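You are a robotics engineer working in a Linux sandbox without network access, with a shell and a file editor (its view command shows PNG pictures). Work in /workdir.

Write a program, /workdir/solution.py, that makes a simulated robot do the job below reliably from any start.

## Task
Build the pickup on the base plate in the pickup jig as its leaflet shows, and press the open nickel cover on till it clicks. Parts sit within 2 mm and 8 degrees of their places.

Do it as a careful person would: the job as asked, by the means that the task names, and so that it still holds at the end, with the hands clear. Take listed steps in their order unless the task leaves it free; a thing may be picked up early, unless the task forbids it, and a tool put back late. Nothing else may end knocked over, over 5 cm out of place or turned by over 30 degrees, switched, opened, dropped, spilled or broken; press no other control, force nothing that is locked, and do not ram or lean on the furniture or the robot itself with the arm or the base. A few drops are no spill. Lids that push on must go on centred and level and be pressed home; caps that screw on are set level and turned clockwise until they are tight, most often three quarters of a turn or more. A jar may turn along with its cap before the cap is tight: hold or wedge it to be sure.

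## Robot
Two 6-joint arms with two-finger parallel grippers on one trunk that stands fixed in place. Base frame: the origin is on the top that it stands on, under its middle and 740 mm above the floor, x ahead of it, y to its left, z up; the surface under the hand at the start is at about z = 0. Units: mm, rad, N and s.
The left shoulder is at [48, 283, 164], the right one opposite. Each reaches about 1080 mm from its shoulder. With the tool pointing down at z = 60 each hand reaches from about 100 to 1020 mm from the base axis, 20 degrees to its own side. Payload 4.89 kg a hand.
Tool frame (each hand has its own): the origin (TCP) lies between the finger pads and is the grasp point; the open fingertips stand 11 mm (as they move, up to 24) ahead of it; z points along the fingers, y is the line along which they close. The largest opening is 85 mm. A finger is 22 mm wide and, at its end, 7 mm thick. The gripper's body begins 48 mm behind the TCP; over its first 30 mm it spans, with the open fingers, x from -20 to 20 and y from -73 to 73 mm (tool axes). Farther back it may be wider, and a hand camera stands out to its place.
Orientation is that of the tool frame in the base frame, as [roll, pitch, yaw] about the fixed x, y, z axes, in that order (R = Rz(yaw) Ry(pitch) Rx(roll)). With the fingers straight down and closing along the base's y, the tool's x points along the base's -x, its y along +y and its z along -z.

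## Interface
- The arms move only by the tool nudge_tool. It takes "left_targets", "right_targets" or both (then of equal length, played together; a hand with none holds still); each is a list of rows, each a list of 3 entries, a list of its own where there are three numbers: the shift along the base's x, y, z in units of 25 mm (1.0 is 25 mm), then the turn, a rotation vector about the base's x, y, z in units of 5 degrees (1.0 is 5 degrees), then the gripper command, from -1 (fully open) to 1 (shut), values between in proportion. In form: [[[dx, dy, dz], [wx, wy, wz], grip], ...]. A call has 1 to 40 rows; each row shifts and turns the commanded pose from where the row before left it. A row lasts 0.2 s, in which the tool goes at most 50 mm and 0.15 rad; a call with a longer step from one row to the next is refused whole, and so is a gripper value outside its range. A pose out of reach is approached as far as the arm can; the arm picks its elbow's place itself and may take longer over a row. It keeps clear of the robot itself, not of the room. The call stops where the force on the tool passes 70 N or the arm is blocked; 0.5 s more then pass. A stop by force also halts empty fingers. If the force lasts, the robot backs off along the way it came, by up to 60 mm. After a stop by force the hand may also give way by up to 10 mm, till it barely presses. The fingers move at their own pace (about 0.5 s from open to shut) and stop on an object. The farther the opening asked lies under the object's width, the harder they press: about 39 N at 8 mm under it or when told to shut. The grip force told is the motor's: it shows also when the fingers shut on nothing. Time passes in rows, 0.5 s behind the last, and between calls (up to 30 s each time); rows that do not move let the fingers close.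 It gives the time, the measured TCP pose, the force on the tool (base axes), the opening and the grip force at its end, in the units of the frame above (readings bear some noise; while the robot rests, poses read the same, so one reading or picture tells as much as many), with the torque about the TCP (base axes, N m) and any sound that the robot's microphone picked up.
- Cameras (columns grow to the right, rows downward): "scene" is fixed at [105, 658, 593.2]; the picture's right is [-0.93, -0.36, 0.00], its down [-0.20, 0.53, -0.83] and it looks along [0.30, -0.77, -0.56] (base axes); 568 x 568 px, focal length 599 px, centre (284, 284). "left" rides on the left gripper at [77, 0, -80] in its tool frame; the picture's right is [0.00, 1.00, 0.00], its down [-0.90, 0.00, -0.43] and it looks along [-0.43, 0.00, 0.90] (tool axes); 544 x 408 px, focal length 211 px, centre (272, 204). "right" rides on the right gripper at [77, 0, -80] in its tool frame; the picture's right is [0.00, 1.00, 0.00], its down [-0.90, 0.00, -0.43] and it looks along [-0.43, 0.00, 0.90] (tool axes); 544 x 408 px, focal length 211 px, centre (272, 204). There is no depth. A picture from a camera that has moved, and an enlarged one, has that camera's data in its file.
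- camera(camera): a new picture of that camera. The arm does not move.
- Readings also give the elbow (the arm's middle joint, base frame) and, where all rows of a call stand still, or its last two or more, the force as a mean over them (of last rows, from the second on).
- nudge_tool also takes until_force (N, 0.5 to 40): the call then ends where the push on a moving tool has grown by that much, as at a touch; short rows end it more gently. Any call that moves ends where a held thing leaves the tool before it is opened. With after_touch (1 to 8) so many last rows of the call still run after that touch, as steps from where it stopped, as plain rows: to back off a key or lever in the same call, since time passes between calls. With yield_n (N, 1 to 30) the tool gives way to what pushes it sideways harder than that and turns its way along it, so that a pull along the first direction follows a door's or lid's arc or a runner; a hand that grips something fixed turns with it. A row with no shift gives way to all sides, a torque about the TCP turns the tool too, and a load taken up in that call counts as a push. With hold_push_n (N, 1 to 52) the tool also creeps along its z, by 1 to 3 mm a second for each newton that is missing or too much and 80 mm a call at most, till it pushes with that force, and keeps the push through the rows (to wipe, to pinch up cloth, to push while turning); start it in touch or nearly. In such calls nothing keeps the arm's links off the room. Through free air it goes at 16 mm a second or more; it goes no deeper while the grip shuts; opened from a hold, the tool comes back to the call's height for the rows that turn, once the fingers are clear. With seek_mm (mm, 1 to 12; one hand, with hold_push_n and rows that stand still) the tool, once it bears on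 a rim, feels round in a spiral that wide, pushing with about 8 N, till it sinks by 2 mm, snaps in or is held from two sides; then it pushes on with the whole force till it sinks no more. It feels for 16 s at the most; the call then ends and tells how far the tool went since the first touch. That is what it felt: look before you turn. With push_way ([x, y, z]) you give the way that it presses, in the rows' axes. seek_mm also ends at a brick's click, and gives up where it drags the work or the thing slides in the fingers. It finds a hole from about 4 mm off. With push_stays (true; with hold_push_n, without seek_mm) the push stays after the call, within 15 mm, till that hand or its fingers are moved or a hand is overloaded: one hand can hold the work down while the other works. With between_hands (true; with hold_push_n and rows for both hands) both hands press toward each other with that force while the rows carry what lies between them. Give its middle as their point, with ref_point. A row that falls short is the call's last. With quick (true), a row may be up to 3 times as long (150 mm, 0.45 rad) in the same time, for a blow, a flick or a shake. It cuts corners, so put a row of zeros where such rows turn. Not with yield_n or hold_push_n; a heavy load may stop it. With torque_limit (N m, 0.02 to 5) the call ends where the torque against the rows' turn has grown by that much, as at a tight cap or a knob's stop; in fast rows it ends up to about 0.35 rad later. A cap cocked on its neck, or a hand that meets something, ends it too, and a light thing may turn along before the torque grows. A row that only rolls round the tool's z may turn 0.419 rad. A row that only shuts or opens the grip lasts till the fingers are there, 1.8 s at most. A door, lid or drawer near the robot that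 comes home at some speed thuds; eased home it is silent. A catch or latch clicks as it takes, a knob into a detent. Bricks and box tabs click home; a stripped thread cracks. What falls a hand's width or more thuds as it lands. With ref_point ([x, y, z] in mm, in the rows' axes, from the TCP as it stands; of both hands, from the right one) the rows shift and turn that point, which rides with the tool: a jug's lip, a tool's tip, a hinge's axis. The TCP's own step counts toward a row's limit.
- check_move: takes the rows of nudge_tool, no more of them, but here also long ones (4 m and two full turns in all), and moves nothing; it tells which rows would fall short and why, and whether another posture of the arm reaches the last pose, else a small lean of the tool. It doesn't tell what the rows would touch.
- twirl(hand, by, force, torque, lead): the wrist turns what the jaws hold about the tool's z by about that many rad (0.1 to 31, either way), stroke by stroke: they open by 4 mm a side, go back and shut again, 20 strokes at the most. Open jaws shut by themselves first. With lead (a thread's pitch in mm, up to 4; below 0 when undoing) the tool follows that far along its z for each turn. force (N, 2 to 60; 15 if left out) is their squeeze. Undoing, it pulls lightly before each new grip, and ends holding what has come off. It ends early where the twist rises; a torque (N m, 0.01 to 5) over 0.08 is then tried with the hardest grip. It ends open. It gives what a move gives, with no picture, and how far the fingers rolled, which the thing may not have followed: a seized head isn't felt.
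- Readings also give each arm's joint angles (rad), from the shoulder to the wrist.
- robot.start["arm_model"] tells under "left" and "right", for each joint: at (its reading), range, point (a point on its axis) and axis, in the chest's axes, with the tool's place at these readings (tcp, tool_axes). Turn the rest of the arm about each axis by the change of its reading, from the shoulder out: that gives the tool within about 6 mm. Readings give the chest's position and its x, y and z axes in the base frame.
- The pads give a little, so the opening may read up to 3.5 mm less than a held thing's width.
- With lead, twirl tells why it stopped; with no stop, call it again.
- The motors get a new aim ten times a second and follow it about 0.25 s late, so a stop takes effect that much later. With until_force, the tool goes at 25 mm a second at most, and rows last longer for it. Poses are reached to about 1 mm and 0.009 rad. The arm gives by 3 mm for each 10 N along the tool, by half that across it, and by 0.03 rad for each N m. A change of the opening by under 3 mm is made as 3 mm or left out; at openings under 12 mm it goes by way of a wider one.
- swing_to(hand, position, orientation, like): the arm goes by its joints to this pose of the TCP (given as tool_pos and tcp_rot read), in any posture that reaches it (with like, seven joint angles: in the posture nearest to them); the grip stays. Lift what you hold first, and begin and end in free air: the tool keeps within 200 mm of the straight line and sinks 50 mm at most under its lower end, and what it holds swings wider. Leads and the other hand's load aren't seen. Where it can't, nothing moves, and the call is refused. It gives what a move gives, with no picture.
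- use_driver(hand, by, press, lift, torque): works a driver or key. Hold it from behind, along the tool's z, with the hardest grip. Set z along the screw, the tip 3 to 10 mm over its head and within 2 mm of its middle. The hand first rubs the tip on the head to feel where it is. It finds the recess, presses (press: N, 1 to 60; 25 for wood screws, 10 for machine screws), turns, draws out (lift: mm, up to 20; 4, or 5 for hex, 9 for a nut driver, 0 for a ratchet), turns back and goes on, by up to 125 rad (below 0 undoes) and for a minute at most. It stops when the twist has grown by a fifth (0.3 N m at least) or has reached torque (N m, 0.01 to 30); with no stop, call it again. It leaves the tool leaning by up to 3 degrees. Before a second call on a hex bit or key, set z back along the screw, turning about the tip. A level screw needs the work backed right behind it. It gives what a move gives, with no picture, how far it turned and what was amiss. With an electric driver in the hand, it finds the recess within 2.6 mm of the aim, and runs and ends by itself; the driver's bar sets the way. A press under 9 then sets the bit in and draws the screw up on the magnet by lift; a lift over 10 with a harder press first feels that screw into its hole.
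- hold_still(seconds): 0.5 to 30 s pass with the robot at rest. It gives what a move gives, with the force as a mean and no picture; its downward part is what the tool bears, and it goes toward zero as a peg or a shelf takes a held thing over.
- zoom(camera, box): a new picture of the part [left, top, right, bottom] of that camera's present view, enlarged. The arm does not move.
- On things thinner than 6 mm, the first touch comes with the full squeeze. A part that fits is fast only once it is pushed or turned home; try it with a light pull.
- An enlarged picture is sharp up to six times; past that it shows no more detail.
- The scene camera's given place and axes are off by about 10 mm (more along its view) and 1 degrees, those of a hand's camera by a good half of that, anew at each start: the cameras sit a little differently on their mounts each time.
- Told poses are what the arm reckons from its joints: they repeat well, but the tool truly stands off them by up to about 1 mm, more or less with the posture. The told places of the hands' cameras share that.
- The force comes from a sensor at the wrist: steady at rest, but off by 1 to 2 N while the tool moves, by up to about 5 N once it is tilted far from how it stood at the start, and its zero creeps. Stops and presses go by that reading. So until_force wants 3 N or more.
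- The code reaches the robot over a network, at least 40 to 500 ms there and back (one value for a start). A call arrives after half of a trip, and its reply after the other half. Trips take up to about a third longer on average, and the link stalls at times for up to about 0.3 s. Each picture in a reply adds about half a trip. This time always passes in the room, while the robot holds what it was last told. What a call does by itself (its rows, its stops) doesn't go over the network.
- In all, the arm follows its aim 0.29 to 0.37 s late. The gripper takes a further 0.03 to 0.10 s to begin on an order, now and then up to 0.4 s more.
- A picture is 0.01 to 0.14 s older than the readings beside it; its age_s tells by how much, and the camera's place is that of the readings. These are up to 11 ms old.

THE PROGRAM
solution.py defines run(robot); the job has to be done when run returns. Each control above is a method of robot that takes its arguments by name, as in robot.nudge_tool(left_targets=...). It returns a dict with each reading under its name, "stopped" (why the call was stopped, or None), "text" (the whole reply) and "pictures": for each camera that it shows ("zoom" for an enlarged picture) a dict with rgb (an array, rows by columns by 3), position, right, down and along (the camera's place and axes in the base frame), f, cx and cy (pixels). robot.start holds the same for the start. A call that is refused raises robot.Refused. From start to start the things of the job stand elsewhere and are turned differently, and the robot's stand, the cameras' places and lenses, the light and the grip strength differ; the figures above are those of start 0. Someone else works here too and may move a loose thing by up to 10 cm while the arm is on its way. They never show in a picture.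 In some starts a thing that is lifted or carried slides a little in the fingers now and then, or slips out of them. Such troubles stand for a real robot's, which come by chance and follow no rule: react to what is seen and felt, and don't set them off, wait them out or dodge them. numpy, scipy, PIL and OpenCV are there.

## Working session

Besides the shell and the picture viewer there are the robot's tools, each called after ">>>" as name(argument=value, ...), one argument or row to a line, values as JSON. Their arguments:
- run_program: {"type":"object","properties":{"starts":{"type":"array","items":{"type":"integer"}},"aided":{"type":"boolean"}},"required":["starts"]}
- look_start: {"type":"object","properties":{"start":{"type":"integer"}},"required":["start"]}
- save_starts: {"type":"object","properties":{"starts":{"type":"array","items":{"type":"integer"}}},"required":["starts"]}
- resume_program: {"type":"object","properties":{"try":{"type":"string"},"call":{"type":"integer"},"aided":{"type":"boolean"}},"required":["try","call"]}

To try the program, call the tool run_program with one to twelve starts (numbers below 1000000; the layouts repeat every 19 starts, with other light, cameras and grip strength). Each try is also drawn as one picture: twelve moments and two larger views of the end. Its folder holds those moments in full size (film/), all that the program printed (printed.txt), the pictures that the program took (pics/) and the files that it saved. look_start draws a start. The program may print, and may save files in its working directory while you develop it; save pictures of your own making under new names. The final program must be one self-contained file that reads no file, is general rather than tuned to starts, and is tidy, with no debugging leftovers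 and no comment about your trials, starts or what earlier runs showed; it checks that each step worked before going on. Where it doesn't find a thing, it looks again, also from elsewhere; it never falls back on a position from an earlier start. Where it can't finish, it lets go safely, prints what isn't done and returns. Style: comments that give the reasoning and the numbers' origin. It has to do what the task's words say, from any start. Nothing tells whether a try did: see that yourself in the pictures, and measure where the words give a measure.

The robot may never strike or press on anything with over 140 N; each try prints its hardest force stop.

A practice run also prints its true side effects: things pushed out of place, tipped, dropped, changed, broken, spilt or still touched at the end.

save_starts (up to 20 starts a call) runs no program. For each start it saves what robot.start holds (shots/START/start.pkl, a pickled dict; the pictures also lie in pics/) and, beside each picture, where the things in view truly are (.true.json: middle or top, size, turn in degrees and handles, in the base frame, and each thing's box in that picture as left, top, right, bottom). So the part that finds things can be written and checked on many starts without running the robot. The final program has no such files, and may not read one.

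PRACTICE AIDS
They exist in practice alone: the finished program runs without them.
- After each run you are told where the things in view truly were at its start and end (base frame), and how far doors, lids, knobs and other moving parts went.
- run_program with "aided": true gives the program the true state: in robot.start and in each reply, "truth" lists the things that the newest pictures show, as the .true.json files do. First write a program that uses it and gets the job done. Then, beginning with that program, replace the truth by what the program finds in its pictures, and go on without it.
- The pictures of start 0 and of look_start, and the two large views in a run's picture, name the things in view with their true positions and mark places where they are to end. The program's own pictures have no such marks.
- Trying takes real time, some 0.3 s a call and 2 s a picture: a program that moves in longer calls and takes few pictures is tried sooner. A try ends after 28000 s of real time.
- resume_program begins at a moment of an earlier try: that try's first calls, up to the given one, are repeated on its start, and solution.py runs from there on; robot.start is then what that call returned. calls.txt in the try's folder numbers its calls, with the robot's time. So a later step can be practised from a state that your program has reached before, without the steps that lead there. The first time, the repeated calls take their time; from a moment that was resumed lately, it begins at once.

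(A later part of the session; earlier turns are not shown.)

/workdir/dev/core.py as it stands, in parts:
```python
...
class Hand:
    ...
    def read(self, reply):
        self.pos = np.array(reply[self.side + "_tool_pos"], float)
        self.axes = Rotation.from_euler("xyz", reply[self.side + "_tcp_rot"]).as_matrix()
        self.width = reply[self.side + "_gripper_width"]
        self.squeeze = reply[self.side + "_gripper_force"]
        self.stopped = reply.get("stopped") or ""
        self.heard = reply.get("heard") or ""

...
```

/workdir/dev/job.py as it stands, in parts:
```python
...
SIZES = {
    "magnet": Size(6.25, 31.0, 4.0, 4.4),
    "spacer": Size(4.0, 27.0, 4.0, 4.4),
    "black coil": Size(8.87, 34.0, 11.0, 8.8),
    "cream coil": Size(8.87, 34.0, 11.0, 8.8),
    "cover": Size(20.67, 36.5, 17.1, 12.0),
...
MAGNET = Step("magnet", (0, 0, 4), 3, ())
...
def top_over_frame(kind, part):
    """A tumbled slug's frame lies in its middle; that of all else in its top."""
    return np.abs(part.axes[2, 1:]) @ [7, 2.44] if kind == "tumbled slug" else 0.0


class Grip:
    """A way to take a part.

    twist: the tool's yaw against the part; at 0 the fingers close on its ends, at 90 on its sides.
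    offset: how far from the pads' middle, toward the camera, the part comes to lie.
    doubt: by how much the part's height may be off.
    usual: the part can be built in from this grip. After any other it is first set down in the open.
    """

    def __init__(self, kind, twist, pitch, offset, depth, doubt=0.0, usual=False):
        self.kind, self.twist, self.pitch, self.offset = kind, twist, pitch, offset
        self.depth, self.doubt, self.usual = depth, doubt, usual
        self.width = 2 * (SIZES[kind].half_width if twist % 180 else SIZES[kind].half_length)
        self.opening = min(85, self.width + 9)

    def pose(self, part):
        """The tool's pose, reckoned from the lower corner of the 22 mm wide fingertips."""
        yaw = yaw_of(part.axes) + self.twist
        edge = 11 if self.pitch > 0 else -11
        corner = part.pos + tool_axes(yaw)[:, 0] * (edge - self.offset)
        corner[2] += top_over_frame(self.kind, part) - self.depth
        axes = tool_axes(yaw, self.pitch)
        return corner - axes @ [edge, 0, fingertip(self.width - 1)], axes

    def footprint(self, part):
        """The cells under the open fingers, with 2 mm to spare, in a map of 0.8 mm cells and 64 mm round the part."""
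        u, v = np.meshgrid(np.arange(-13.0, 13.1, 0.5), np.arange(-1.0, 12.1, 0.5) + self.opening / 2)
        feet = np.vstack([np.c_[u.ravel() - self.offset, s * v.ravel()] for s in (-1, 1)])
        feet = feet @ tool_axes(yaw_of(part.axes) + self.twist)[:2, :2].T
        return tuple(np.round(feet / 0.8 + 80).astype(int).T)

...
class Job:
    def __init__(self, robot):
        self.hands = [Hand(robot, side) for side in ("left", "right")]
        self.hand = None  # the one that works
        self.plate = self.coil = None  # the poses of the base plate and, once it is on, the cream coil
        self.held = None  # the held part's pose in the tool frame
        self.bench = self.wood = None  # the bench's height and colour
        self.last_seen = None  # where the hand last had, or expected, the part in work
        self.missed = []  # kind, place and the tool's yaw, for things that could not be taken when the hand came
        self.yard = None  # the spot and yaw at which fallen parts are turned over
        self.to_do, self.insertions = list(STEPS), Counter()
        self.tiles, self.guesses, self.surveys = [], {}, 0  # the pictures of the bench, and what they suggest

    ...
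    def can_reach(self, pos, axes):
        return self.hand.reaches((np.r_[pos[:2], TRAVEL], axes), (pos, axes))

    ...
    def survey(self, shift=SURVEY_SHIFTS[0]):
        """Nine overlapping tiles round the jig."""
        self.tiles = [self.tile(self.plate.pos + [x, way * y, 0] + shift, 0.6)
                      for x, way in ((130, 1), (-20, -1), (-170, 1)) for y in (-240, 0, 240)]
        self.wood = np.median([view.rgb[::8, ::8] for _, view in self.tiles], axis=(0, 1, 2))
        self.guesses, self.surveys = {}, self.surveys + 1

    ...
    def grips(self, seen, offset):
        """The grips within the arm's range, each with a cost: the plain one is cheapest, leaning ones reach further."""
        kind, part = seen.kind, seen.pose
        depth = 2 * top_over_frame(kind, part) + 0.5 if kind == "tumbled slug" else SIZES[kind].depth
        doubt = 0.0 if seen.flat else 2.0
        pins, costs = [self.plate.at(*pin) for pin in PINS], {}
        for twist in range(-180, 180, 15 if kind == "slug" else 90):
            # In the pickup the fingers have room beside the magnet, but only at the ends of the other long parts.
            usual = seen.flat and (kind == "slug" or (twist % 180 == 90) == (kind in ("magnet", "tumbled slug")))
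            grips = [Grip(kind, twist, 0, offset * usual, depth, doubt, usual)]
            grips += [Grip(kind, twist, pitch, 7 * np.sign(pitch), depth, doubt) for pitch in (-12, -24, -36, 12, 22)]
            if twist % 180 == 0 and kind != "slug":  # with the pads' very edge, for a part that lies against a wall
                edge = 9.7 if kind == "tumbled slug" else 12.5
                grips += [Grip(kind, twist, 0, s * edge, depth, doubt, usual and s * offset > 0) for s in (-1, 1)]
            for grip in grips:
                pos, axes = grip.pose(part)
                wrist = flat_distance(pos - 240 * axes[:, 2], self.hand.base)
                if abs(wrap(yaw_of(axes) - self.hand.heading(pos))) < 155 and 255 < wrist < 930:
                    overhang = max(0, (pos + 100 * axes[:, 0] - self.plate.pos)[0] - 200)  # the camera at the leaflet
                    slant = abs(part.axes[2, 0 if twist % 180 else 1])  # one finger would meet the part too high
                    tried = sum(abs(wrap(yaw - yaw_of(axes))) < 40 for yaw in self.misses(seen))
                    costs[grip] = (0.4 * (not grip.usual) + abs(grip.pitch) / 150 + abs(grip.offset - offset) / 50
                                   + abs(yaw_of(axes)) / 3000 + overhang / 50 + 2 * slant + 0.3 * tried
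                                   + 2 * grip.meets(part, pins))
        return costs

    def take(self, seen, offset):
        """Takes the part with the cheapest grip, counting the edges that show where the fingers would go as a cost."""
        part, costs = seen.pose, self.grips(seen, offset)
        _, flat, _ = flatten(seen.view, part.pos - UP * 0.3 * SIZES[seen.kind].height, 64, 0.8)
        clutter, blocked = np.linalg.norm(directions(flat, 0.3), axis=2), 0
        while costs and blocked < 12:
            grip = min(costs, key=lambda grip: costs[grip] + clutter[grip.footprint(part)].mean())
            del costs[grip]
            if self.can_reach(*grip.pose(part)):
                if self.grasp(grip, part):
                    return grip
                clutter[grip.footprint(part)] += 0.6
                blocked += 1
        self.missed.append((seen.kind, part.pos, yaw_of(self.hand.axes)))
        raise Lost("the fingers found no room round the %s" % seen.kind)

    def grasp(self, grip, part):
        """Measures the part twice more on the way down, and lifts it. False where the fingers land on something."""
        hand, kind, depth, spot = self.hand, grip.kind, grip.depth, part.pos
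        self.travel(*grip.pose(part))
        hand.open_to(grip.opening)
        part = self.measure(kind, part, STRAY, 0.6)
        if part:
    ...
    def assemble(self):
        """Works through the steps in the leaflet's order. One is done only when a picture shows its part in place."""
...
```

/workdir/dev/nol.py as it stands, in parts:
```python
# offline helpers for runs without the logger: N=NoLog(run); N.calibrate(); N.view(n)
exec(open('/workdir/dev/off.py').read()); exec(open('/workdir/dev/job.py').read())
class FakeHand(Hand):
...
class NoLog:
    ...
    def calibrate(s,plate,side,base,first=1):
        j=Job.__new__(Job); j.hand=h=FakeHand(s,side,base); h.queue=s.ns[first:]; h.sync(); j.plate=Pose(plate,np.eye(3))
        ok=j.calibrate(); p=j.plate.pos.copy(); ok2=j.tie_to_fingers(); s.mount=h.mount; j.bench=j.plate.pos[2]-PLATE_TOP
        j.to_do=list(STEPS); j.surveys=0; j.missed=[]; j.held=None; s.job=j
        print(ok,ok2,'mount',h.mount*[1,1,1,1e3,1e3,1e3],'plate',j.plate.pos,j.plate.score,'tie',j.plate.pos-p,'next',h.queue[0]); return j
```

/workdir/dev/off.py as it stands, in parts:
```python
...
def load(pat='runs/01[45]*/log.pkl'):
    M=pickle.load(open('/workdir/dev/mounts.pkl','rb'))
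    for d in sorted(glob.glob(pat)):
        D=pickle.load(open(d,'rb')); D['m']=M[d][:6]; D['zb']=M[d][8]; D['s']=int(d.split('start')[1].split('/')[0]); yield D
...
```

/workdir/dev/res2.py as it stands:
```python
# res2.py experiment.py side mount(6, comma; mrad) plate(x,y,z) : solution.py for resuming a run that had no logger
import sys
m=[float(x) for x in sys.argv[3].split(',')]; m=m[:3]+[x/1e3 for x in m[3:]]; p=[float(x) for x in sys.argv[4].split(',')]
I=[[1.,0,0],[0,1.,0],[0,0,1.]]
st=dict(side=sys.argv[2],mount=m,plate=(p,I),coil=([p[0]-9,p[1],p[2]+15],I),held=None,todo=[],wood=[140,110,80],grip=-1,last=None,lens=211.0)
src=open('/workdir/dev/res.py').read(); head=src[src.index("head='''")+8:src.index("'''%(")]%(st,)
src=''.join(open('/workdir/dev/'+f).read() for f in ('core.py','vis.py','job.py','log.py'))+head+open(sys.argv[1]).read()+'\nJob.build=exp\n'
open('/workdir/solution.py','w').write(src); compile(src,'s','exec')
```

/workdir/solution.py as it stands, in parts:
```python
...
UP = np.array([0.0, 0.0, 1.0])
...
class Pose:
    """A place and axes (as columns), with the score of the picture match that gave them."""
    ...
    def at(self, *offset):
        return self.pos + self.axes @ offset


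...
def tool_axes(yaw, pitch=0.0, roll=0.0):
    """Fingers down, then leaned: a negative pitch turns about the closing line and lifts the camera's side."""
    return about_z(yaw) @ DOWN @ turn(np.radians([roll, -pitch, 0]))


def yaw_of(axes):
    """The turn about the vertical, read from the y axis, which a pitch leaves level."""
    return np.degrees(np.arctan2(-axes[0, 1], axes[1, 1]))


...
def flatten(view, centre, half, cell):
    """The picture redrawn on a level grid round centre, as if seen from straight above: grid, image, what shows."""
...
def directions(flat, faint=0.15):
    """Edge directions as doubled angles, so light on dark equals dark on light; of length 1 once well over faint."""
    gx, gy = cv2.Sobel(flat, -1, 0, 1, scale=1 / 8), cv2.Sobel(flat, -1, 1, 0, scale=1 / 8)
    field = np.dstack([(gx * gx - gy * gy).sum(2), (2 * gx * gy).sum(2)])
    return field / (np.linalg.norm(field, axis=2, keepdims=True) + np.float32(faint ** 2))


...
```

View /workdir/pics/a.png

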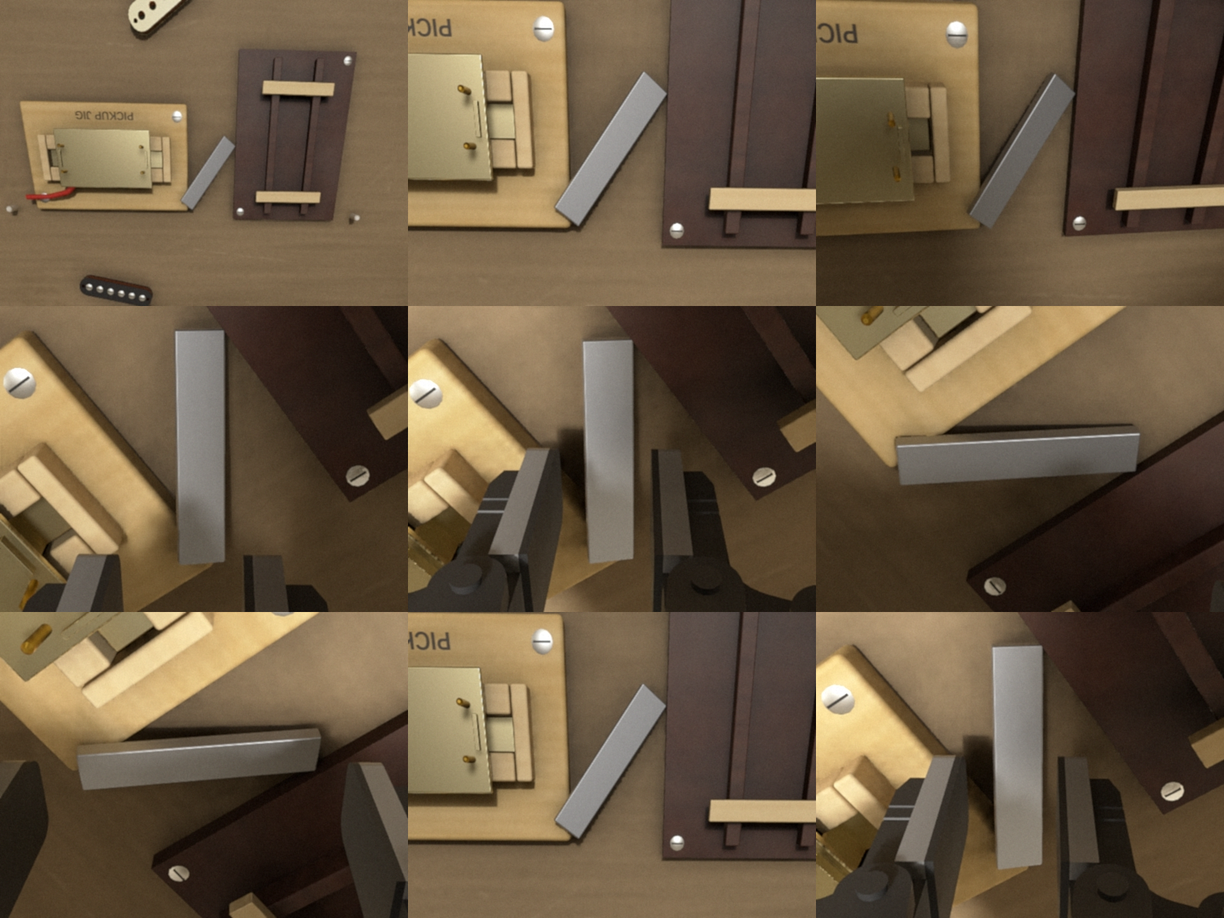

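```bash
cd /workdir; cat dev/res.py; cat dev/log.py | head -120; sed -n 55,78p runs/073_start215/calls.txt
```

```text
# res.py run call experiment.py [todo_index] : builds solution.py that restores the job's state and runs exp(job)
import sys,pickle,subprocess
import numpy as np
run,call,exp=sys.argv[1],int(sys.argv[2]),sys.argv[3]
ev=pickle.load(open('/workdir/runs/%s/ev.pkl'%run,'rb'))
S=[e for e in ev if e[0]=='state' and e[1]<=call]
if S: st=S[-1][2]
else:
    m=[e for e in ev if e[0]=='view' and e[1]<=call][-1][2]; p=[e for e in ev if e[0]=='fit' and e[2].startswith('plate')][-1]
    st=dict(side='left',mount=list(m['mount']),plate=(list(p[3]),p[4].tolist()),coil=None,held=None,todo=list(range(3,12)),wood=[140,110,80],grip=-1,last=None,lens=211.0)
if len(sys.argv)>4: st['todo']=list(range(int(sys.argv[4]),12))
head='''
STATE=%r
def _restore(s, robot):
    st=STATE; h=Hand.__new__(Hand); h.robot,h.side=robot,st['side']; h.base=np.array([60.,420 if h.side=='left' else -420])
    h.lens=dict(rgb=np.zeros((408,544,3)),f=st['lens']); h.mount=np.array(st['mount']); h.grip=st['grip']; h.loaded=False
    h.read(robot.hold_still(seconds=0.5)); h.aim,h.aim_axes=h.pos,h.axes
    P=lambda p: p and Pose(p[0],np.array(p[1]))
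    s.hands=[h]; s.hand=h; s.plate,s.coil,s.held=P(st['plate']),P(st['coil']),P(st['held']); h.loaded=bool(s.held)
    s.last_seen=st['last'] and np.array(st['last']); s.to_do=[STEPS[i] for i in st['todo']]; s.yard=None
    s.tiles,s.guesses,s.surveys,s.insertions=[],{},0,Counter(); s.bench=s.plate.pos[2]-PLATE_TOP; s.wood=np.array(st['wood']); ST['job']=s
Job.__init__=_restore; Job.set_up=lambda s: None; _build=Job.build
'''%(eval(repr(st).replace('np.float64','float').replace('np.float32','float')),)
src=''.join(open('/workdir/dev/'+f).read() for f in ('core.py','vis.py','job.py','log.py'))+head+open(exp).read()+'\nJob.build=exp\n'
open('/workdir/solution.py','w').write(src); compile(src,'s','exec')


# ---------------- dev logger (not part of the final program) ----------------
import pickle, functools, time, traceback
np.set_printoptions(precision=2, suppress=True, linewidth=220)
EV = []; ST = dict(n=0, depth=0, quiet=0, t=0, truth=None)
def _s(x):
    if isinstance(x, Pose):
        return 'P(%.2f %.2f %.2f y%.1f t%.1f s%.2f)' % (*x.pos, yaw_of(x.axes), np.degrees(np.arccos(min(1, abs(x.axes[2, 2])))), x.score)
    if isinstance(x, Step): return '%s%s' % (x.kind, x.place[:2])
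    if isinstance(x, dict): return ''
    if isinstance(x, Grip): return 'G(%d,%d,%.0f)' % (x.twist, x.pitch, x.offset)
    if isinstance(x, View): return 'V%d' % x.n
    if isinstance(x, np.ndarray) and x.shape == (3, 3): return 'R(y%.1f t%.1f)' % (yaw_of(x), np.degrees(np.arccos(min(1, abs(x[2, 2])))))
    if isinstance(x, (list, tuple, np.ndarray)): return '[' + ' '.join(_s(a) for a in list(x)[:8]) + ']'
    if isinstance(x, (float, np.floating)): return '%.2f' % x
    if hasattr(x, '__dict__'): return type(x).__name__
    return str(x)
LINES = ['   0 begin']
def say(*a): LINES.append('%4d %s%s' % (ST['n'], ' ' * ST['depth'], ' '.join(map(str, a))))
class Spy:
    def __init__(s, r): s.r = r; s.start = r.start; s.Refused = r.Refused
    def __getattr__(s, k):
        def f(**kw):
            j = ST.get('job')
            if j and j.hand and j.wood is not None:
                P = lambda p: p and (p.pos.tolist(), p.axes.tolist())
                EV.append(('state', ST['n'], dict(side=j.hand.side, mount=j.hand.mount.tolist(), plate=P(j.plate), coil=P(j.coil), held=P(j.held), todo=[STEPS.index(t) for t in j.to_do],
                           wood=j.wood.tolist(), grip=j.hand.grip, last=None if j.last_seen is None else j.last_seen.tolist(), lens=j.hand.lens['f'])))
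            if ST["n"] > 1500: raise RuntimeError("dev cap")
            ST['n'] += 1; r = getattr(s.r, k)(**kw); ST['t'] = r.get('time', ST['t'])
            if r.get('heard') or (r.get('stopped') and 'until_force' not in kw) or 'left the tool' in str(r.get('stopped')): say('!!', r.get('heard'), r.get('stopped'))
            if k == 'check_move' and 'fall short' in r['text']: say('!!', r['text'][:200])
            if r.get('truth'): EV.append(('truth', ST['n'], r['truth']))
            return r
        return f
_vi = View.__init__
def _init(s, picture, mount=np.zeros(6)):
    _vi(s, picture, mount); s.n = ST['n']; h = ST['job'].hand
    EV.append(('view', s.n, dict({k: v for k, v in picture.items() if k != 'rgb'}, mount=np.array(mount), tool=h and (h.pos, h.axes, h.width))))
View.__init__ = _init
def wrapm(cls, name, pre=False, quiet=False, state=False):
    f = getattr(cls, name)
    def g(s, *a, **k):
        if pre: say('>', name, _s(a), 't=%d' % ST['t'])
        ST['depth'] += 1; ST['quiet'] += quiet
        try: r = f(s, *a, **k)
        except Exception as e:
            if pre: say('X', name, repr(e))
            raise
        finally: ST['depth'] -= 1; ST['quiet'] -= quiet
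        h = s if cls is Hand else s.hand
        if not ST['quiet'] and (not pre or r is not None):
            say(name, '' if pre else _s(a), '->', _s(r), *(['at', _s(h.pos), 'F', _s(h.force), 'w', h.width, 'q', h.squeeze, 'STOP' * bool(h.stopped)] if state else []))
        return r
    setattr(cls, name, g)
for n, o in dict(attempt='p', take='p', put='p', calibrate='q', find_jig='q', survey='pq', candidates='q', confirm='q', lower='s', insert='', press='p', check_hold='', seated='',
                 set_down='p', turn_over='p', free_spots='q', park='p', grasp='p', line_up='s', tie_to_fingers='q', let_go='p', inspect='p', release='p').items():
    if hasattr(Job, n): wrapm(Job, n, 'p' in o, 'q' in o, 's' in o)
wrapm(Hand, 'open_to', state=True)
_hr = Hand.read
def _read(s, reply): _hr(s, reply); s.force = np.array(reply[s.side + '_wrist_force'])
Hand.read = _read
_match, _fit = match, fit
def match(views, kind, centre, *a, **k):
    r = _match(views, kind, centre, *a, **k)
    ST['best'] = max(ST.get('best', 0), r[0].score)
    if not ST['quiet']: ST['m'] = 'match %s d%s s%.2f' % (kind, _s(r[0].pos - centre), r[0].score); say(ST['m'])
    return r
def fit(views, kind, pose, *a, **k):
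    r = _fit(views, kind, pose, *a, **k); EV.append(('fit', [v.n for v in views], kind, r.pos, r.axes, r.score))
    if not ST['quiet']:
        if LINES[-1].endswith(ST.get('m', '#')): LINES[-1] += ' fit ' + _s(r)
        else: say('fit', kind, _s(r))
    return r
_cf = Job.confirm
def _confirm(s, *a):
    ST['best'] = 0; k = len(EV); r = _cf(s, *a); f = [e for e in EV[k:] if e[0] == 'fit' and len(e[1]) == 2][0]
    EV[k:] = [e for e in EV[k:] if e[0] != 'fit'] + [f, ('confirm', f[1], a[0], a[1].pos, a[1].axes, a[2], bool(r))]
    LINES[-1] += ' m%.2f ' % ST['best'] + _s(Pose(*f[3:])); return r
Job.confirm = _confirm
_tf = Job.tie_to_fingers
def _tie(s):
    p = s.plate.pos.copy(); k = len(EV); r = _tf(s); F = sorted((e for e in EV[k:] if e[0] == 'fit'), key=lambda e: -e[5])
    EV[k:] = [e for e in EV[k:] if e[0] != 'fit'] + F[:1]; LINES[-1] += ' d%s s%.2f' % (_s(s.plate.pos - p), F[0][5]); return r
Job.tie_to_fingers = _tie
_cal = Job.calibrate
def _calib(s):
    r = _cal(s); LINES[-1] += ' s%.2f' % s.plate.score; return r
Job.calibrate = _calib
_ji = Job.__init__
def _jinit(s, robot): _ji(s, robot); ST['job'] = s
Job.__init__ = _jinit
_run = run
def run(robot):
    import builtins, io, contextlib
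    out = io.StringIO()
    try:
        with contextlib.redirect_stdout(out): _run(Spy(robot))
    except Exception: out.write(traceback.format_exc())
    j = ST['job']; say('END t=%d' % ST['t'], out.getvalue(), 'mount', j.hand and j.hand.mount * [1, 1, 1, 1e3, 1e3, 1e3], _s(j.plate))
    open('log.txt', 'w').write('\n'.join(LINES) + '\n'); pickle.dump(EV, open('ev.pkl', 'wb'))
    print(out.getvalue()[-1500:], 'calls', ST['n'], 't', ST['t'], 'retries', sum(' X ' in l for l in LINES))
55 77.5 s zoom
56 79.5 s nudge_tool
57 79.6 s zoom
58 81.7 s nudge_tool
59 81.8 s zoom
60 93.1 s nudge_tool
61 93.2 s zoom
62 94.8 s nudge_tool
63 95.0 s zoom
64 97.5 s check_move
65 97.7 s check_move
66 101.0 s nudge_tool
67 102.5 s nudge_tool
68 102.7 s zoom
69 106.0 s nudge_tool
70 106.1 s zoom
71 107.4 s nudge_tool
72 110.2 s nudge_tool
73 111.9 s nudge_tool
74 113.4 s nudge_tool
75 115.1 s nudge_tool
76 115.3 s check_move
77 117.7 s nudge_tool
78 118.8 s nudge_tool
```

```bash
cd /workdir; cat > /tmp/c.py <<'E'
exec(open('/workdir/dev/nol.py').read())
N=NoLog('073_start215'); print(N.ns[:16])
for side,base in (('right',[0,-150]),):
    import pickle
    st=pickle.load(open(glob.glob('/workdir/shots/*/start.pkl')[0],'rb'))
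    base=st['arm_model'][side]['point'][0][:2]; print(base)
    j=N.calibrate([335,0,26],side,base)
E
python /tmp/c.py; ls runs/073_start215/pics | head -30
```

```text
[6, 11, 15, 18, 21, 25, 28, 32, 36, 40, 44, 50, 52, 55, 57, 59]
[60.0, -420.0]
True True mount [  8.27   2.96  -1.82   2.12   8.99 -11.33] plate [335.9    0.67  26.2 ] 0.7081847190856934 tie [0.54 0.34 0.  ] next 52
000_left.json
000_left.png
000_right.json
000_right.png
000_scene.json
000_scene.png
004_left.json
004_left.png
005_right.json
005_right.png
006_zoom.json
006_zoom.png
011_zoom.json
011_zoom.png
015_zoom.json
015_zoom.png
018_zoom.json
018_zoom.png
021_zoom.json
021_zoom.png
025_zoom.json
025_zoom.png
028_zoom.json
028_zoom.png
032_zoom.json
032_zoom.png
036_zoom.json
036_zoom.png
040_zoom.json
040_zoom.png
```

```bash
cd /workdir; cp dev/job.py dev/old/job_c3.py; python - <<'E'
s=open('dev/job.py').read()
def rep(a,b):
    global s
    assert s.count(a)==1,(s.count(a),a); s=s.replace(a,b)
rep('''    usual: the part can be built in from this grip. After any other it is first set down in the open.
    """

    def __init__(self, kind, twist, pitch, offset, depth, doubt=0.0, usual=False):
        self.kind, self.twist, self.pitch, self.offset = kind, twist, pitch, offset
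        self.depth, self.doubt, self.usual = depth, doubt, usual
''','''    usual: the part can be built in from this grip. After any other it is first set down in the open.
    along: how far from its middle, toward an end, a long part is taken by its sides.
    """

    def __init__(self, kind, twist, pitch, offset, depth, doubt=0.0, usual=False, along=0.0):
        self.kind, self.twist, self.pitch, self.offset = kind, twist, pitch, offset
        self.depth, self.doubt, self.usual, self.along = depth, doubt, usual, along
''')
rep('''        corner = part.pos + tool_axes(yaw)[:, 0] * (edge - self.offset)
''','''        corner = part.at(0, self.along, 0) + tool_axes(yaw)[:, 0] * (edge - self.offset)
''')
a=s.index('    def footprint(self, part):'); b=s.index('# -----',a)
s=s[:a]+'''    def frame(self, part):
        """The middle between the fingers, at the height of the part's top, with the axes of the upright tool."""
        axes = tool_axes(yaw_of(part.axes) + self.twist)
        return Pose(part.at(0, self.along, 0) - self.offset * axes[:, 0], axes)

    def feet(self, part):
        """Points all over the ground under the open fingers, with 2 mm to spare."""
        u, v = np.meshgrid(np.arange(-13.0, 13.1, 0.5), np.arange(-1.0, 12.1, 0.5) + self.opening / 2)
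        frame = self.frame(part)
        return frame.pos[:2] + np.vstack([np.c_[u.ravel(), s * v.ravel()] for s in (-1, 1)]) @ frame.axes[:2, :2].T

    def meets(self, part, pins):
        """Whether the 22 x 7 mm fingers would meet one of these pins (1.2 mm in radius) as they come down or close."""
        frame = self.frame(part)
        u, v, _ = np.abs((pins - frame.pos) @ frame.axes).T
        return np.any((u < 12.2) & (v > self.width / 2 - 1.2) & (v < self.opening / 2 + 8.2))


'''+s[b:]
rep('''        corner = part.at(0, self.along, 0) + tool_axes(yaw)[:, 0] * (edge - self.offset)
        corner[2] += top_over_frame(self.kind, part) - self.depth
        axes = tool_axes(yaw, self.pitch)
''','''        corner = self.frame(part).at(edge, 0, self.depth - top_over_frame(self.kind, part))
        axes = tool_axes(yaw_of(part.axes) + self.twist, self.pitch)
''')
rep('''        yaw = yaw_of(part.axes) + self.twist
        edge = 11 if''','''        edge = 11 if''')
rep('''        self.yard = None  # the spot''','''        self.trodden = []  # the ground under the fingers in each grasp that has failed since the last good one
        self.yard = None  # the spot''')
rep('''            for grip in grips:
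                pos, axes = grip.pose(part)
''','''            elif "slug" not in kind:  # off the middle, for a part that lies partly on or beside something
                grips += [Grip(kind, twist, 0, 0, depth, doubt, along=share * SIZES[kind].half_length)
                          for share in (-0.9, -0.6, -0.3, 0.3, 0.6, 0.9)]
            for grip in grips:
                pos, axes = grip.pose(part)
''')
rep('''                                   + abs(yaw_of(axes)) / 3000 + overhang / 50 + 2 * slant + 0.3 * tried
                                   + 2 * grip.meets(part, pins))''','''                                   + abs(grip.along) / 200 + abs(yaw_of(axes)) / 3000 + overhang / 50 + 2 * slant
                                   + 0.3 * tried + 2 * grip.meets(part, pins))''')
a=s.index('    def take(self, seen, offset):'); b=s.index('        self.missed.append((seen.kind',a)
s=s[:a]+'''    def take(self, seen, offset):
        """Takes the part with the cheapest grip. Edges and failed grasps where the fingers would go add to its cost."""
        part, costs = seen.pose, self.grips(seen, offset)
        grid, flat, _ = flatten(seen.view, part.pos - UP * 0.3 * SIZES[seen.kind].height, 64, 0.8)
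        clutter, blocked = np.linalg.norm(directions(flat, 0.3), axis=2), 0

        def cells(points):
            return tuple(np.clip(np.round((points - grid[0, 0, :2]) / 0.8), 0, len(grid) - 1).astype(int).T)

        for feet in self.trodden:  # one failure may be chance, so it weighs less than the detour of an unusual grip
            clutter[cells(feet)] += 0.35
        while costs and blocked < 12:
            grip = min(costs, key=lambda grip: costs[grip] + clutter[cells(grip.feet(part))].mean())
            del costs[grip]
            if self.can_reach(*grip.pose(part)):
                self.trodden.append(grip.feet(part))
                if self.grasp(grip, part):
                    self.trodden = []
                    return grip
                clutter[cells(grip.feet(part))] += 0.6
                blocked += 1
'''+s[b:]
open('dev/job.py','w').write(s)
l=open('dev/log.py').read()
l=l.replace("return 'G(%d,%d,%.0f)' % (x.twist, x.pitch, x.offset)","return 'G(%d,%d,%.0f%s)' % (x.twist, x.pitch, x.offset, ',a%.0f' % x.along if x.along else '')")
open('dev/log.py','w').write(l)
r=open('dev/res.py').read()
r=r.replace("s.yard=None\n","s.yard=None; s.missed=[]; s.trodden=[]\n")
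open('dev/res.py','w').write(r)
E
sed -n '/^class Grip/,/^# ----/p' dev/job.py
cat > dev/e_215.py <<'E'
def exp(job):
    job.to_do=[MAGNET]; job.last_seen=np.array([345.,74,95]); job.survey(); job.assemble()
E
python dev/res2.py dev/e_215.py right 8.27,2.96,-1.82,2.12,8.99,-11.33 335.9,0.67,26.2
```

```text
class Grip:
    """A way to take a part.

    twist: the tool's yaw against the part; at 0 the fingers close on its ends, at 90 on its sides.
    offset: how far from the pads' middle, toward the camera, the part comes to lie.
    doubt: by how much the part's height may be off.
    usual: the part can be built in from this grip. After any other it is first set down in the open.
    along: how far from its middle, toward an end, a long part is taken by its sides.
    """

    def __init__(self, kind, twist, pitch, offset, depth, doubt=0.0, usual=False, along=0.0):
        self.kind, self.twist, self.pitch, self.offset = kind, twist, pitch, offset
        self.depth, self.doubt, self.usual, self.along = depth, doubt, usual, along
        self.width = 2 * (SIZES[kind].half_width if twist % 180 else SIZES[kind].half_length)
        self.opening = min(85, self.width + 9)

    def pose(self, part):
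        """The tool's pose, reckoned from the lower corner of the 22 mm wide fingertips."""
        edge = 11 if self.pitch > 0 else -11
        corner = self.frame(part).at(edge, 0, self.depth - top_over_frame(self.kind, part))
        axes = tool_axes(yaw_of(part.axes) + self.twist, self.pitch)
        return corner - axes @ [edge, 0, fingertip(self.width - 1)], axes

    def frame(self, part):
        """The middle between the fingers, at the height of the part's top, with the axes of the upright tool."""
        axes = tool_axes(yaw_of(part.axes) + self.twist)
        return Pose(part.at(0, self.along, 0) - self.offset * axes[:, 0], axes)

    def feet(self, part):
        """Points all over the ground under the open fingers, with 2 mm to spare."""
        u, v = np.meshgrid(np.arange(-13.0, 13.1, 0.5), np.arange(-1.0, 12.1, 0.5) + self.opening / 2)
        frame = self.frame(part)
        return frame.pos[:2] + np.vstack([np.c_[u.ravel(), s * v.ravel()] for s in (-1, 1)]) @ frame.axes[:2, :2].T

    def meets(self, part, pins):
        """Whether the 22 x 7 mm fingers would meet one of these pins (1.2 mm in radius) as they come down or close."""
        frame = self.frame(part)
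        u, v, _ = np.abs((pins - frame.pos) @ frame.axes).T
        return np.any((u < 12.2) & (v > self.width / 2 - 1.2) & (v < self.opening / 2 + 8.2))


# ---------------------------------------------------------------------------------------------------------------------
```

>>> resume_program(
  try="073_start215",
  call=93,
)

```text
start 215: the program ran to its end; ended at 633 s after 388 calls; force stops 0; side effects: none; picture: runs/074_start215/film.png
truly, at the start (base frame, mm): bar magnet middle [325.0, 153.0, 16.0], turned -90.0 degrees; maple spacer middle [284.0, 150.0, 16.0], turned -91.0 degrees; maple spacer middle [362.0, 150.0, 16.0], turned -90.0 degrees; cream slug coil middle [227.0, 54.0, 6.0], turned -55.0 degrees; black screw coil middle [450.0, -4.0, 6.0], turned 78.0 degrees; pole slug middle [375.0, -87.0, 7.0], turned 162.0 degrees; pole slug middle [182.0, -234.0, 7.0], turned 58.0 degrees; pole slug middle [498.0, -109.0, 7.0], turned -84.0 degrees; pole slug middle [149.0, -19.0, 7.0], turned 48.0 degrees; open nickel cover middle [416.0, -229.0, 9.0], turned 80.0 degrees; brass tuner washer middle [400.0, 340.0, 15.0], turned -90.0 degrees; pickup leaflet middle [629.0, 0.0, 133.0], turned -90.0 degrees; brass tuner washer middle [400.0, 380.0, 15.0], turned -90.0 degrees; brass tuner washer middle [400.0, 420.0, 15.0], turned -90.0 degrees; white bone nut middle [465.0, 475.0, 5.0], turned -90.0 degrees; cracked bridge middle [355.0, -350.0, 8.0], turned -90.0 degrees
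truly, at the end (base frame, mm): bar magnet middle [345.0, 82.0, 8.0], turned 144.0 degrees; maple spacer middle [284.0, 150.0, 16.0], turned -91.0 degrees; cream slug coil middle [227.0, 54.0, 6.0], turned -55.0 degrees; black screw coil middle [450.0, -4.0, 6.0], turned 78.0 degrees; pole slug middle [375.0, -87.0, 7.0], turned 162.0 degrees; pole slug middle [182.0, -234.0, 7.0], turned 58.0 degrees; pole slug middle [498.0, -109.0, 7.0], turned -84.0 degrees; pole slug middle [149.0, -19.0, 7.0], turned 48.0 degrees; open nickel cover middle [416.0, -229.0, 9.0], turned 80.0 degrees; pickup base plate middle [341.0, -13.0, 24.0], turned -90.0 degrees; pickup leaflet middle [629.0, 0.0, 133.0], turned -90.0 degrees; ukulele tuner middle [319.0, 318.0, 21.0], turned -90.0 degrees; tuner nut middle [250.0, 318.0, 3.0], turned -90.0 degrees; brass tuner washer middle [400.0, 340.0, 15.0], turned -90.0 degrees; ukulele tuner middle [319.0, 368.0, 21.0], turned -90.0 degrees; cracked bridge middle [355.0, -350.0, 8.0], turned -90.0 degrees
Stopped: no magnet was found. Not done: magnet, the cover's click.
 calls 388 t 632.8 retries 0
```

```bash
cd /workdir; grep -v "candidates" runs/074_start215/log.txt | cut -c1-220 | head -30
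```

```text
   0 begin
   1 > survey [] t=136
  25 confirm [tipped magnet P(329.00 112.00 26.70 y44.0 t0.0 s0.64) [342.24 151.06 365.34]] -> None m0.55 P(329.01 112.41 30.31 y41.8 t14.8 s0.27)
  29 confirm [magnet P(366.00 152.00 4.20 y-0.0 t0.0 s0.63) [342.24 151.06 365.34]] -> None m0.55 P(367.07 153.44 22.62 y-0.2 t17.7 s0.42)
  33 confirm [tipped magnet P(329.00 112.00 26.70 y44.0 t0.0 s0.64) [342.24 151.06 365.34]] -> None m0.52 P(327.99 111.22 26.84 y42.2 t12.5 s0.31)
  37 confirm [tipped magnet P(385.00 162.00 42.70 y4.0 t0.0 s0.63) [342.24 151.06 365.34]] -> None m0.65 P(381.96 160.16 64.71 y5.9 t4.6 s0.20)
  41 confirm [tipped magnet P(325.00 167.00 42.70 y-88.0 t0.0 s0.62) [342.24 151.06 365.34]] -> None m0.85 P(327.88 166.97 57.08 y-90.2 t9.3 s0.48)
  45 confirm [tipped magnet P(294.00 139.00 26.70 y-0.0 t0.0 s0.62) [342.24 151.06 365.34]] -> None m0.65 P(293.02 139.26 25.60 y0.3 t1.0 s0.57)
  49 confirm [tipped magnet P(404.90 -215.33 42.70 y-8.0 t0.0 s0.88) [415.14 -135.04 359.90]] -> None m0.00 P(396.73 -230.12 12.70 y-12.0 t0.0 s0.00)
  53 confirm [tipped magnet P(433.90 -222.33 42.70 y-0.0 t0.0 s0.72) [415.14 -135.04 359.90]] -> None m0.00 P(428.47 -237.79 12.70 y-4.0 t0.0 s0.00)
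  57 confirm [magnet P(402.90 -222.33 18.20 y-8.0 t0.0 s0.70) [415.14 -135.04 359.90]] -> None m0.00 P(395.20 -233.11 4.20 y-12.0 t0.0 s0.00)
  61 confirm [magnet P(561.90 213.67 18.20 y-80.0 t0.0 s0.63) [414.92 151.23 365.04]] -> None m0.43 P(564.47 210.03 12.73 y-86.5 t13.0 s0.48)
  65 confirm [magnet P(424.90 -223.33 34.20 y-8.0 t0.0 s0.62) [415.14 -135.04 359.90]] -> None m0.00 P(421.60 -232.06 4.20 y-4.0 t6.9 s0.00)
  69 confirm [magnet P(365.90 154.67 4.20 y-0.0 t0.0 s0.61) [342.04 151.06 365.35]] -> None m0.28 P(367.74 156.37 4.10 y1.7 t15.6 s0.26)
  73 confirm [tipped magnet P(393.90 -383.33 26.70 y88.0 t0.0 s0.69) [415.14 -135.04 359.90]] -> None m0.49 P(389.98 -395.52 14.16 y90.8 t0.7 s0.44)
  77 confirm [tipped magnet P(379.90 -28.33 26.70 y-0.0 t0.0 s0.68) [414.34 8.38 363.44]] -> None m0.61 P(376.73 -31.40 12.16 y3.0 t13.3 s0.40)
  81 confirm [tipped magnet P(385.90 164.67 42.70 y8.0 t0.0 s0.63) [342.04 151.06 365.35]] -> None m0.08 P(388.68 169.07 49.53 y12.0 t14.1 s0.07)
  85 confirm [tipped magnet P(322.90 167.67 26.70 y-88.0 t0.0 s0.63) [342.04 151.06 365.35]] -> None m0.03 P(328.71 161.16 12.70 y-84.0 t13.8 s0.00)
  85 > survey [[0 0 0]] t=241
 107 confirm [tipped magnet P(403.90 -223.33 12.70 y-8.0 t0.0 s0.87) [413.96 -137.62 361.48]] -> None m0.00 P(396.70 -230.53 12.70 y-12.0 t0.0 s0.00)
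 111 confirm [tipped magnet P(434.90 -222.33 26.70 y-8.0 t0.0 s0.71) [413.96 -137.62 361.48]] -> None m0.00 P(428.58 -233.07 12.70 y-12.0 t0.0 s0.00)
 115 confirm [magnet P(402.90 -222.33 18.20 y-8.0 t0.0 s0.69) [413.96 -137.62 361.48]] -> None m0.00 P(395.25 -232.98 4.20 y-12.0 t0.0 s0.00)
 119 confirm [magnet P(566.90 216.67 4.20 y-80.0 t0.0 s0.62) [414.93 150.73 366.04]] -> None m0.49 P(562.16 210.20 4.10 y-85.3 t15.7 s0.39)
 123 confirm [magnet P(424.90 -223.33 34.20 y-8.0 t0.0 s0.60) [413.96 -137.62 361.48]] -> None m0.00 P(418.70 -238.39 4.20 y-12.0 t0.0 s0.00)
 127 confirm [tipped magnet P(394.90 -383.33 26.70 y88.0 t0.0 s0.69) [413.96 -137.62 361.48]] -> None m0.00 P(386.90 -400.81 12.70 y84.0 t0.0 s0.00)
 131 confirm [tipped magnet P(379.90 -28.33 26.70 y-0.0 t0.0 s0.68) [414.35 7.97 363.76]] -> None m0.00 P(376.05 -20.07 47.70 y-2.0 t6.9 s0.00)
 135 confirm [tipped magnet P(549.90 383.67 42.70 y-84.0 t0.0 s0.64) [414.93 150.73 366.04]] -> None m0.67 P(547.43 384.32 33.92 y-86.7 t2.1 s0.48)
 139 confirm [tipped magnet P(293.90 138.67 26.70 y-0.0 t0.0 s0.64) [342.31 150.25 365.26]] -> None m0.29 P(298.18 146.06 45.44 y-1.4 t4.5 s0.41)
 139 > survey [[-30 50 0]] t=307
 161 confirm [tipped magnet P(408.90 -190.33 42.70 y-8.0 t0.0 s0.80) [394.79 116.03 279.03]] -> None m0.00 P(403.49 -236.42 12.70 y-12.0 t0.0 s0.00)
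```

```bash
cd /workdir; sed -i "s/('right',\[0,-150\])/('left',[0,150])/" /tmp/c.py; python /tmp/c.py | tail -1
```

```text
True True mount [  8.27   2.96  -1.82   2.12   8.99 -11.33] plate [335.9    0.67  26.2 ] 0.7081847190856934 tie [0.54 0.34 0.  ] next 52
```

```bash
cd /workdir; python dev/res2.py dev/e_215.py left 8.27,2.96,-1.82,2.12,8.99,-11.33 335.9,0.67,26.2
```

```text
(no output)
```

>>> resume_program(
  try="073_start215",
  call=93,
)

```text
start 215: the program ran to its end; ended at 2288 s after 1501 calls; force stops 0; side effects: none; picture: runs/075_start215/film.png
truly, at the start (base frame, mm): bar magnet middle [325.0, 153.0, 16.0], turned -90.0 degrees; maple spacer middle [284.0, 150.0, 16.0], turned -91.0 degrees; maple spacer middle [362.0, 150.0, 16.0], turned -90.0 degrees; cream slug coil middle [227.0, 54.0, 6.0], turned -55.0 degrees; black screw coil middle [450.0, -4.0, 6.0], turned 78.0 degrees; pole slug middle [375.0, -87.0, 7.0], turned 162.0 degrees; pole slug middle [182.0, -234.0, 7.0], turned 58.0 degrees; pole slug middle [498.0, -109.0, 7.0], turned -84.0 degrees; pole slug middle [149.0, -19.0, 7.0], turned 48.0 degrees; open nickel cover middle [416.0, -229.0, 9.0], turned 80.0 degrees; brass tuner washer middle [400.0, 340.0, 15.0], turned -90.0 degrees; pickup leaflet middle [629.0, 0.0, 133.0], turned -90.0 degrees; brass tuner washer middle [400.0, 380.0, 15.0], turned -90.0 degrees; brass tuner washer middle [400.0, 420.0, 15.0], turned -90.0 degrees; white bone nut middle [465.0, 475.0, 5.0], turned -90.0 degrees; cracked bridge middle [355.0, -350.0, 8.0], turned -90.0 degrees
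truly, at the end (base frame, mm): bar magnet middle [338.0, 84.0, 2.0], turned 156.0 degrees; maple spacer middle [284.0, 150.0, 16.0], turned -91.0 degrees; maple spacer middle [362.0, 150.0, 16.0], turned -90.0 degrees; cream slug coil middle [227.0, 54.0, 6.0], turned -55.0 degrees; black screw coil middle [450.0, -4.0, 6.0], turned 78.0 degrees; pole slug middle [379.0, 214.0, 7.0], turned 15.0 degrees; open nickel cover middle [416.0, -229.0, 9.0], turned 80.0 degrees; pickup base plate middle [341.0, -13.0, 24.0], turned -90.0 degrees; pickup leaflet middle [629.0, 0.0, 133.0], turned -90.0 degrees; cracked bridge middle [355.0, -350.0, 8.0], turned -90.0 degrees
.confirm(lie, *guesses[lie].pop(0))
  File "solution.py", line 1388, in _confirm
    ST['best'] = 0; k = len(EV); r = _cf(s, *a); f = [e for e in EV[k:] if e[0] == 'fit' and len(e[1]) == 2][0]
                                     ~~~^^^^^^^
  File "solution.py", line 1357, in g
    try: r = f(s, *a, **k)
             ~^^^^^^^^^^^^
  File "solution.py", line 821, in confirm
    views = [self.overlook(guess.pos, above + shift, 110 if small else 170) for shift in (0, aside)]
             ~~~~~~~~~~~~~^^^^^^^^^^^^^^^^^^^^^^^^^^^^^^^^^^^^^^^^^^^^^^^^^
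  File "solution.py", line 758, in overlook
    self.hand.overlook(point, np.minimum(eye, [self.plate.pos[0] + 130, np.inf, np.inf]))
    ~~~~~~~~~~~~~~~~~~^^^^^^^^^^^^^^^^^^^^^^^^^^^^^^^^^^^^^^^^^^^^^^^^^^^^^^^^^^^^^^^^^^^
  File "solution.py", line 205, in overlook
    self.move(eye - axes @ CAMERA_AT, axes)
    ~~~~~~~~~^^^^^^^^^^^^^^^^^^^^^^^^^^^^^^
  File "solution.py", line 181, in move
    self.play(self.rows_to(self.aim, self.aim_axes, pos, axes, step), **options)
    ~~~~~~~~~^^^^^^^^^^^^^^^^^^^^^^^^^^^^^^^^^^^^^^^^^^^^^^^^^^^^^^^^^^^^^^^^^^^
  File "solution.py", line 173, in play
    self.read(self.robot.nudge_tool(**{self.side + "_targets": rows[k:k + 40]}, **options))
              ~~~~~~~~~~~~~~~~~~~~~^^^^^^^^^^^^^^^^^^^^^^^^^^^^^^^^^^^^^^^^^^^^^^^^^^^^^^^
  File "solution.py", line 1340, in f
    if ST["n"] > 1500: raise RuntimeError("dev cap")
                       ^^^^^^^^^^^^^^^^^^^^^^^^^^^^^
RuntimeError: dev cap
 calls 1501 t 2287.9 retries 11
```

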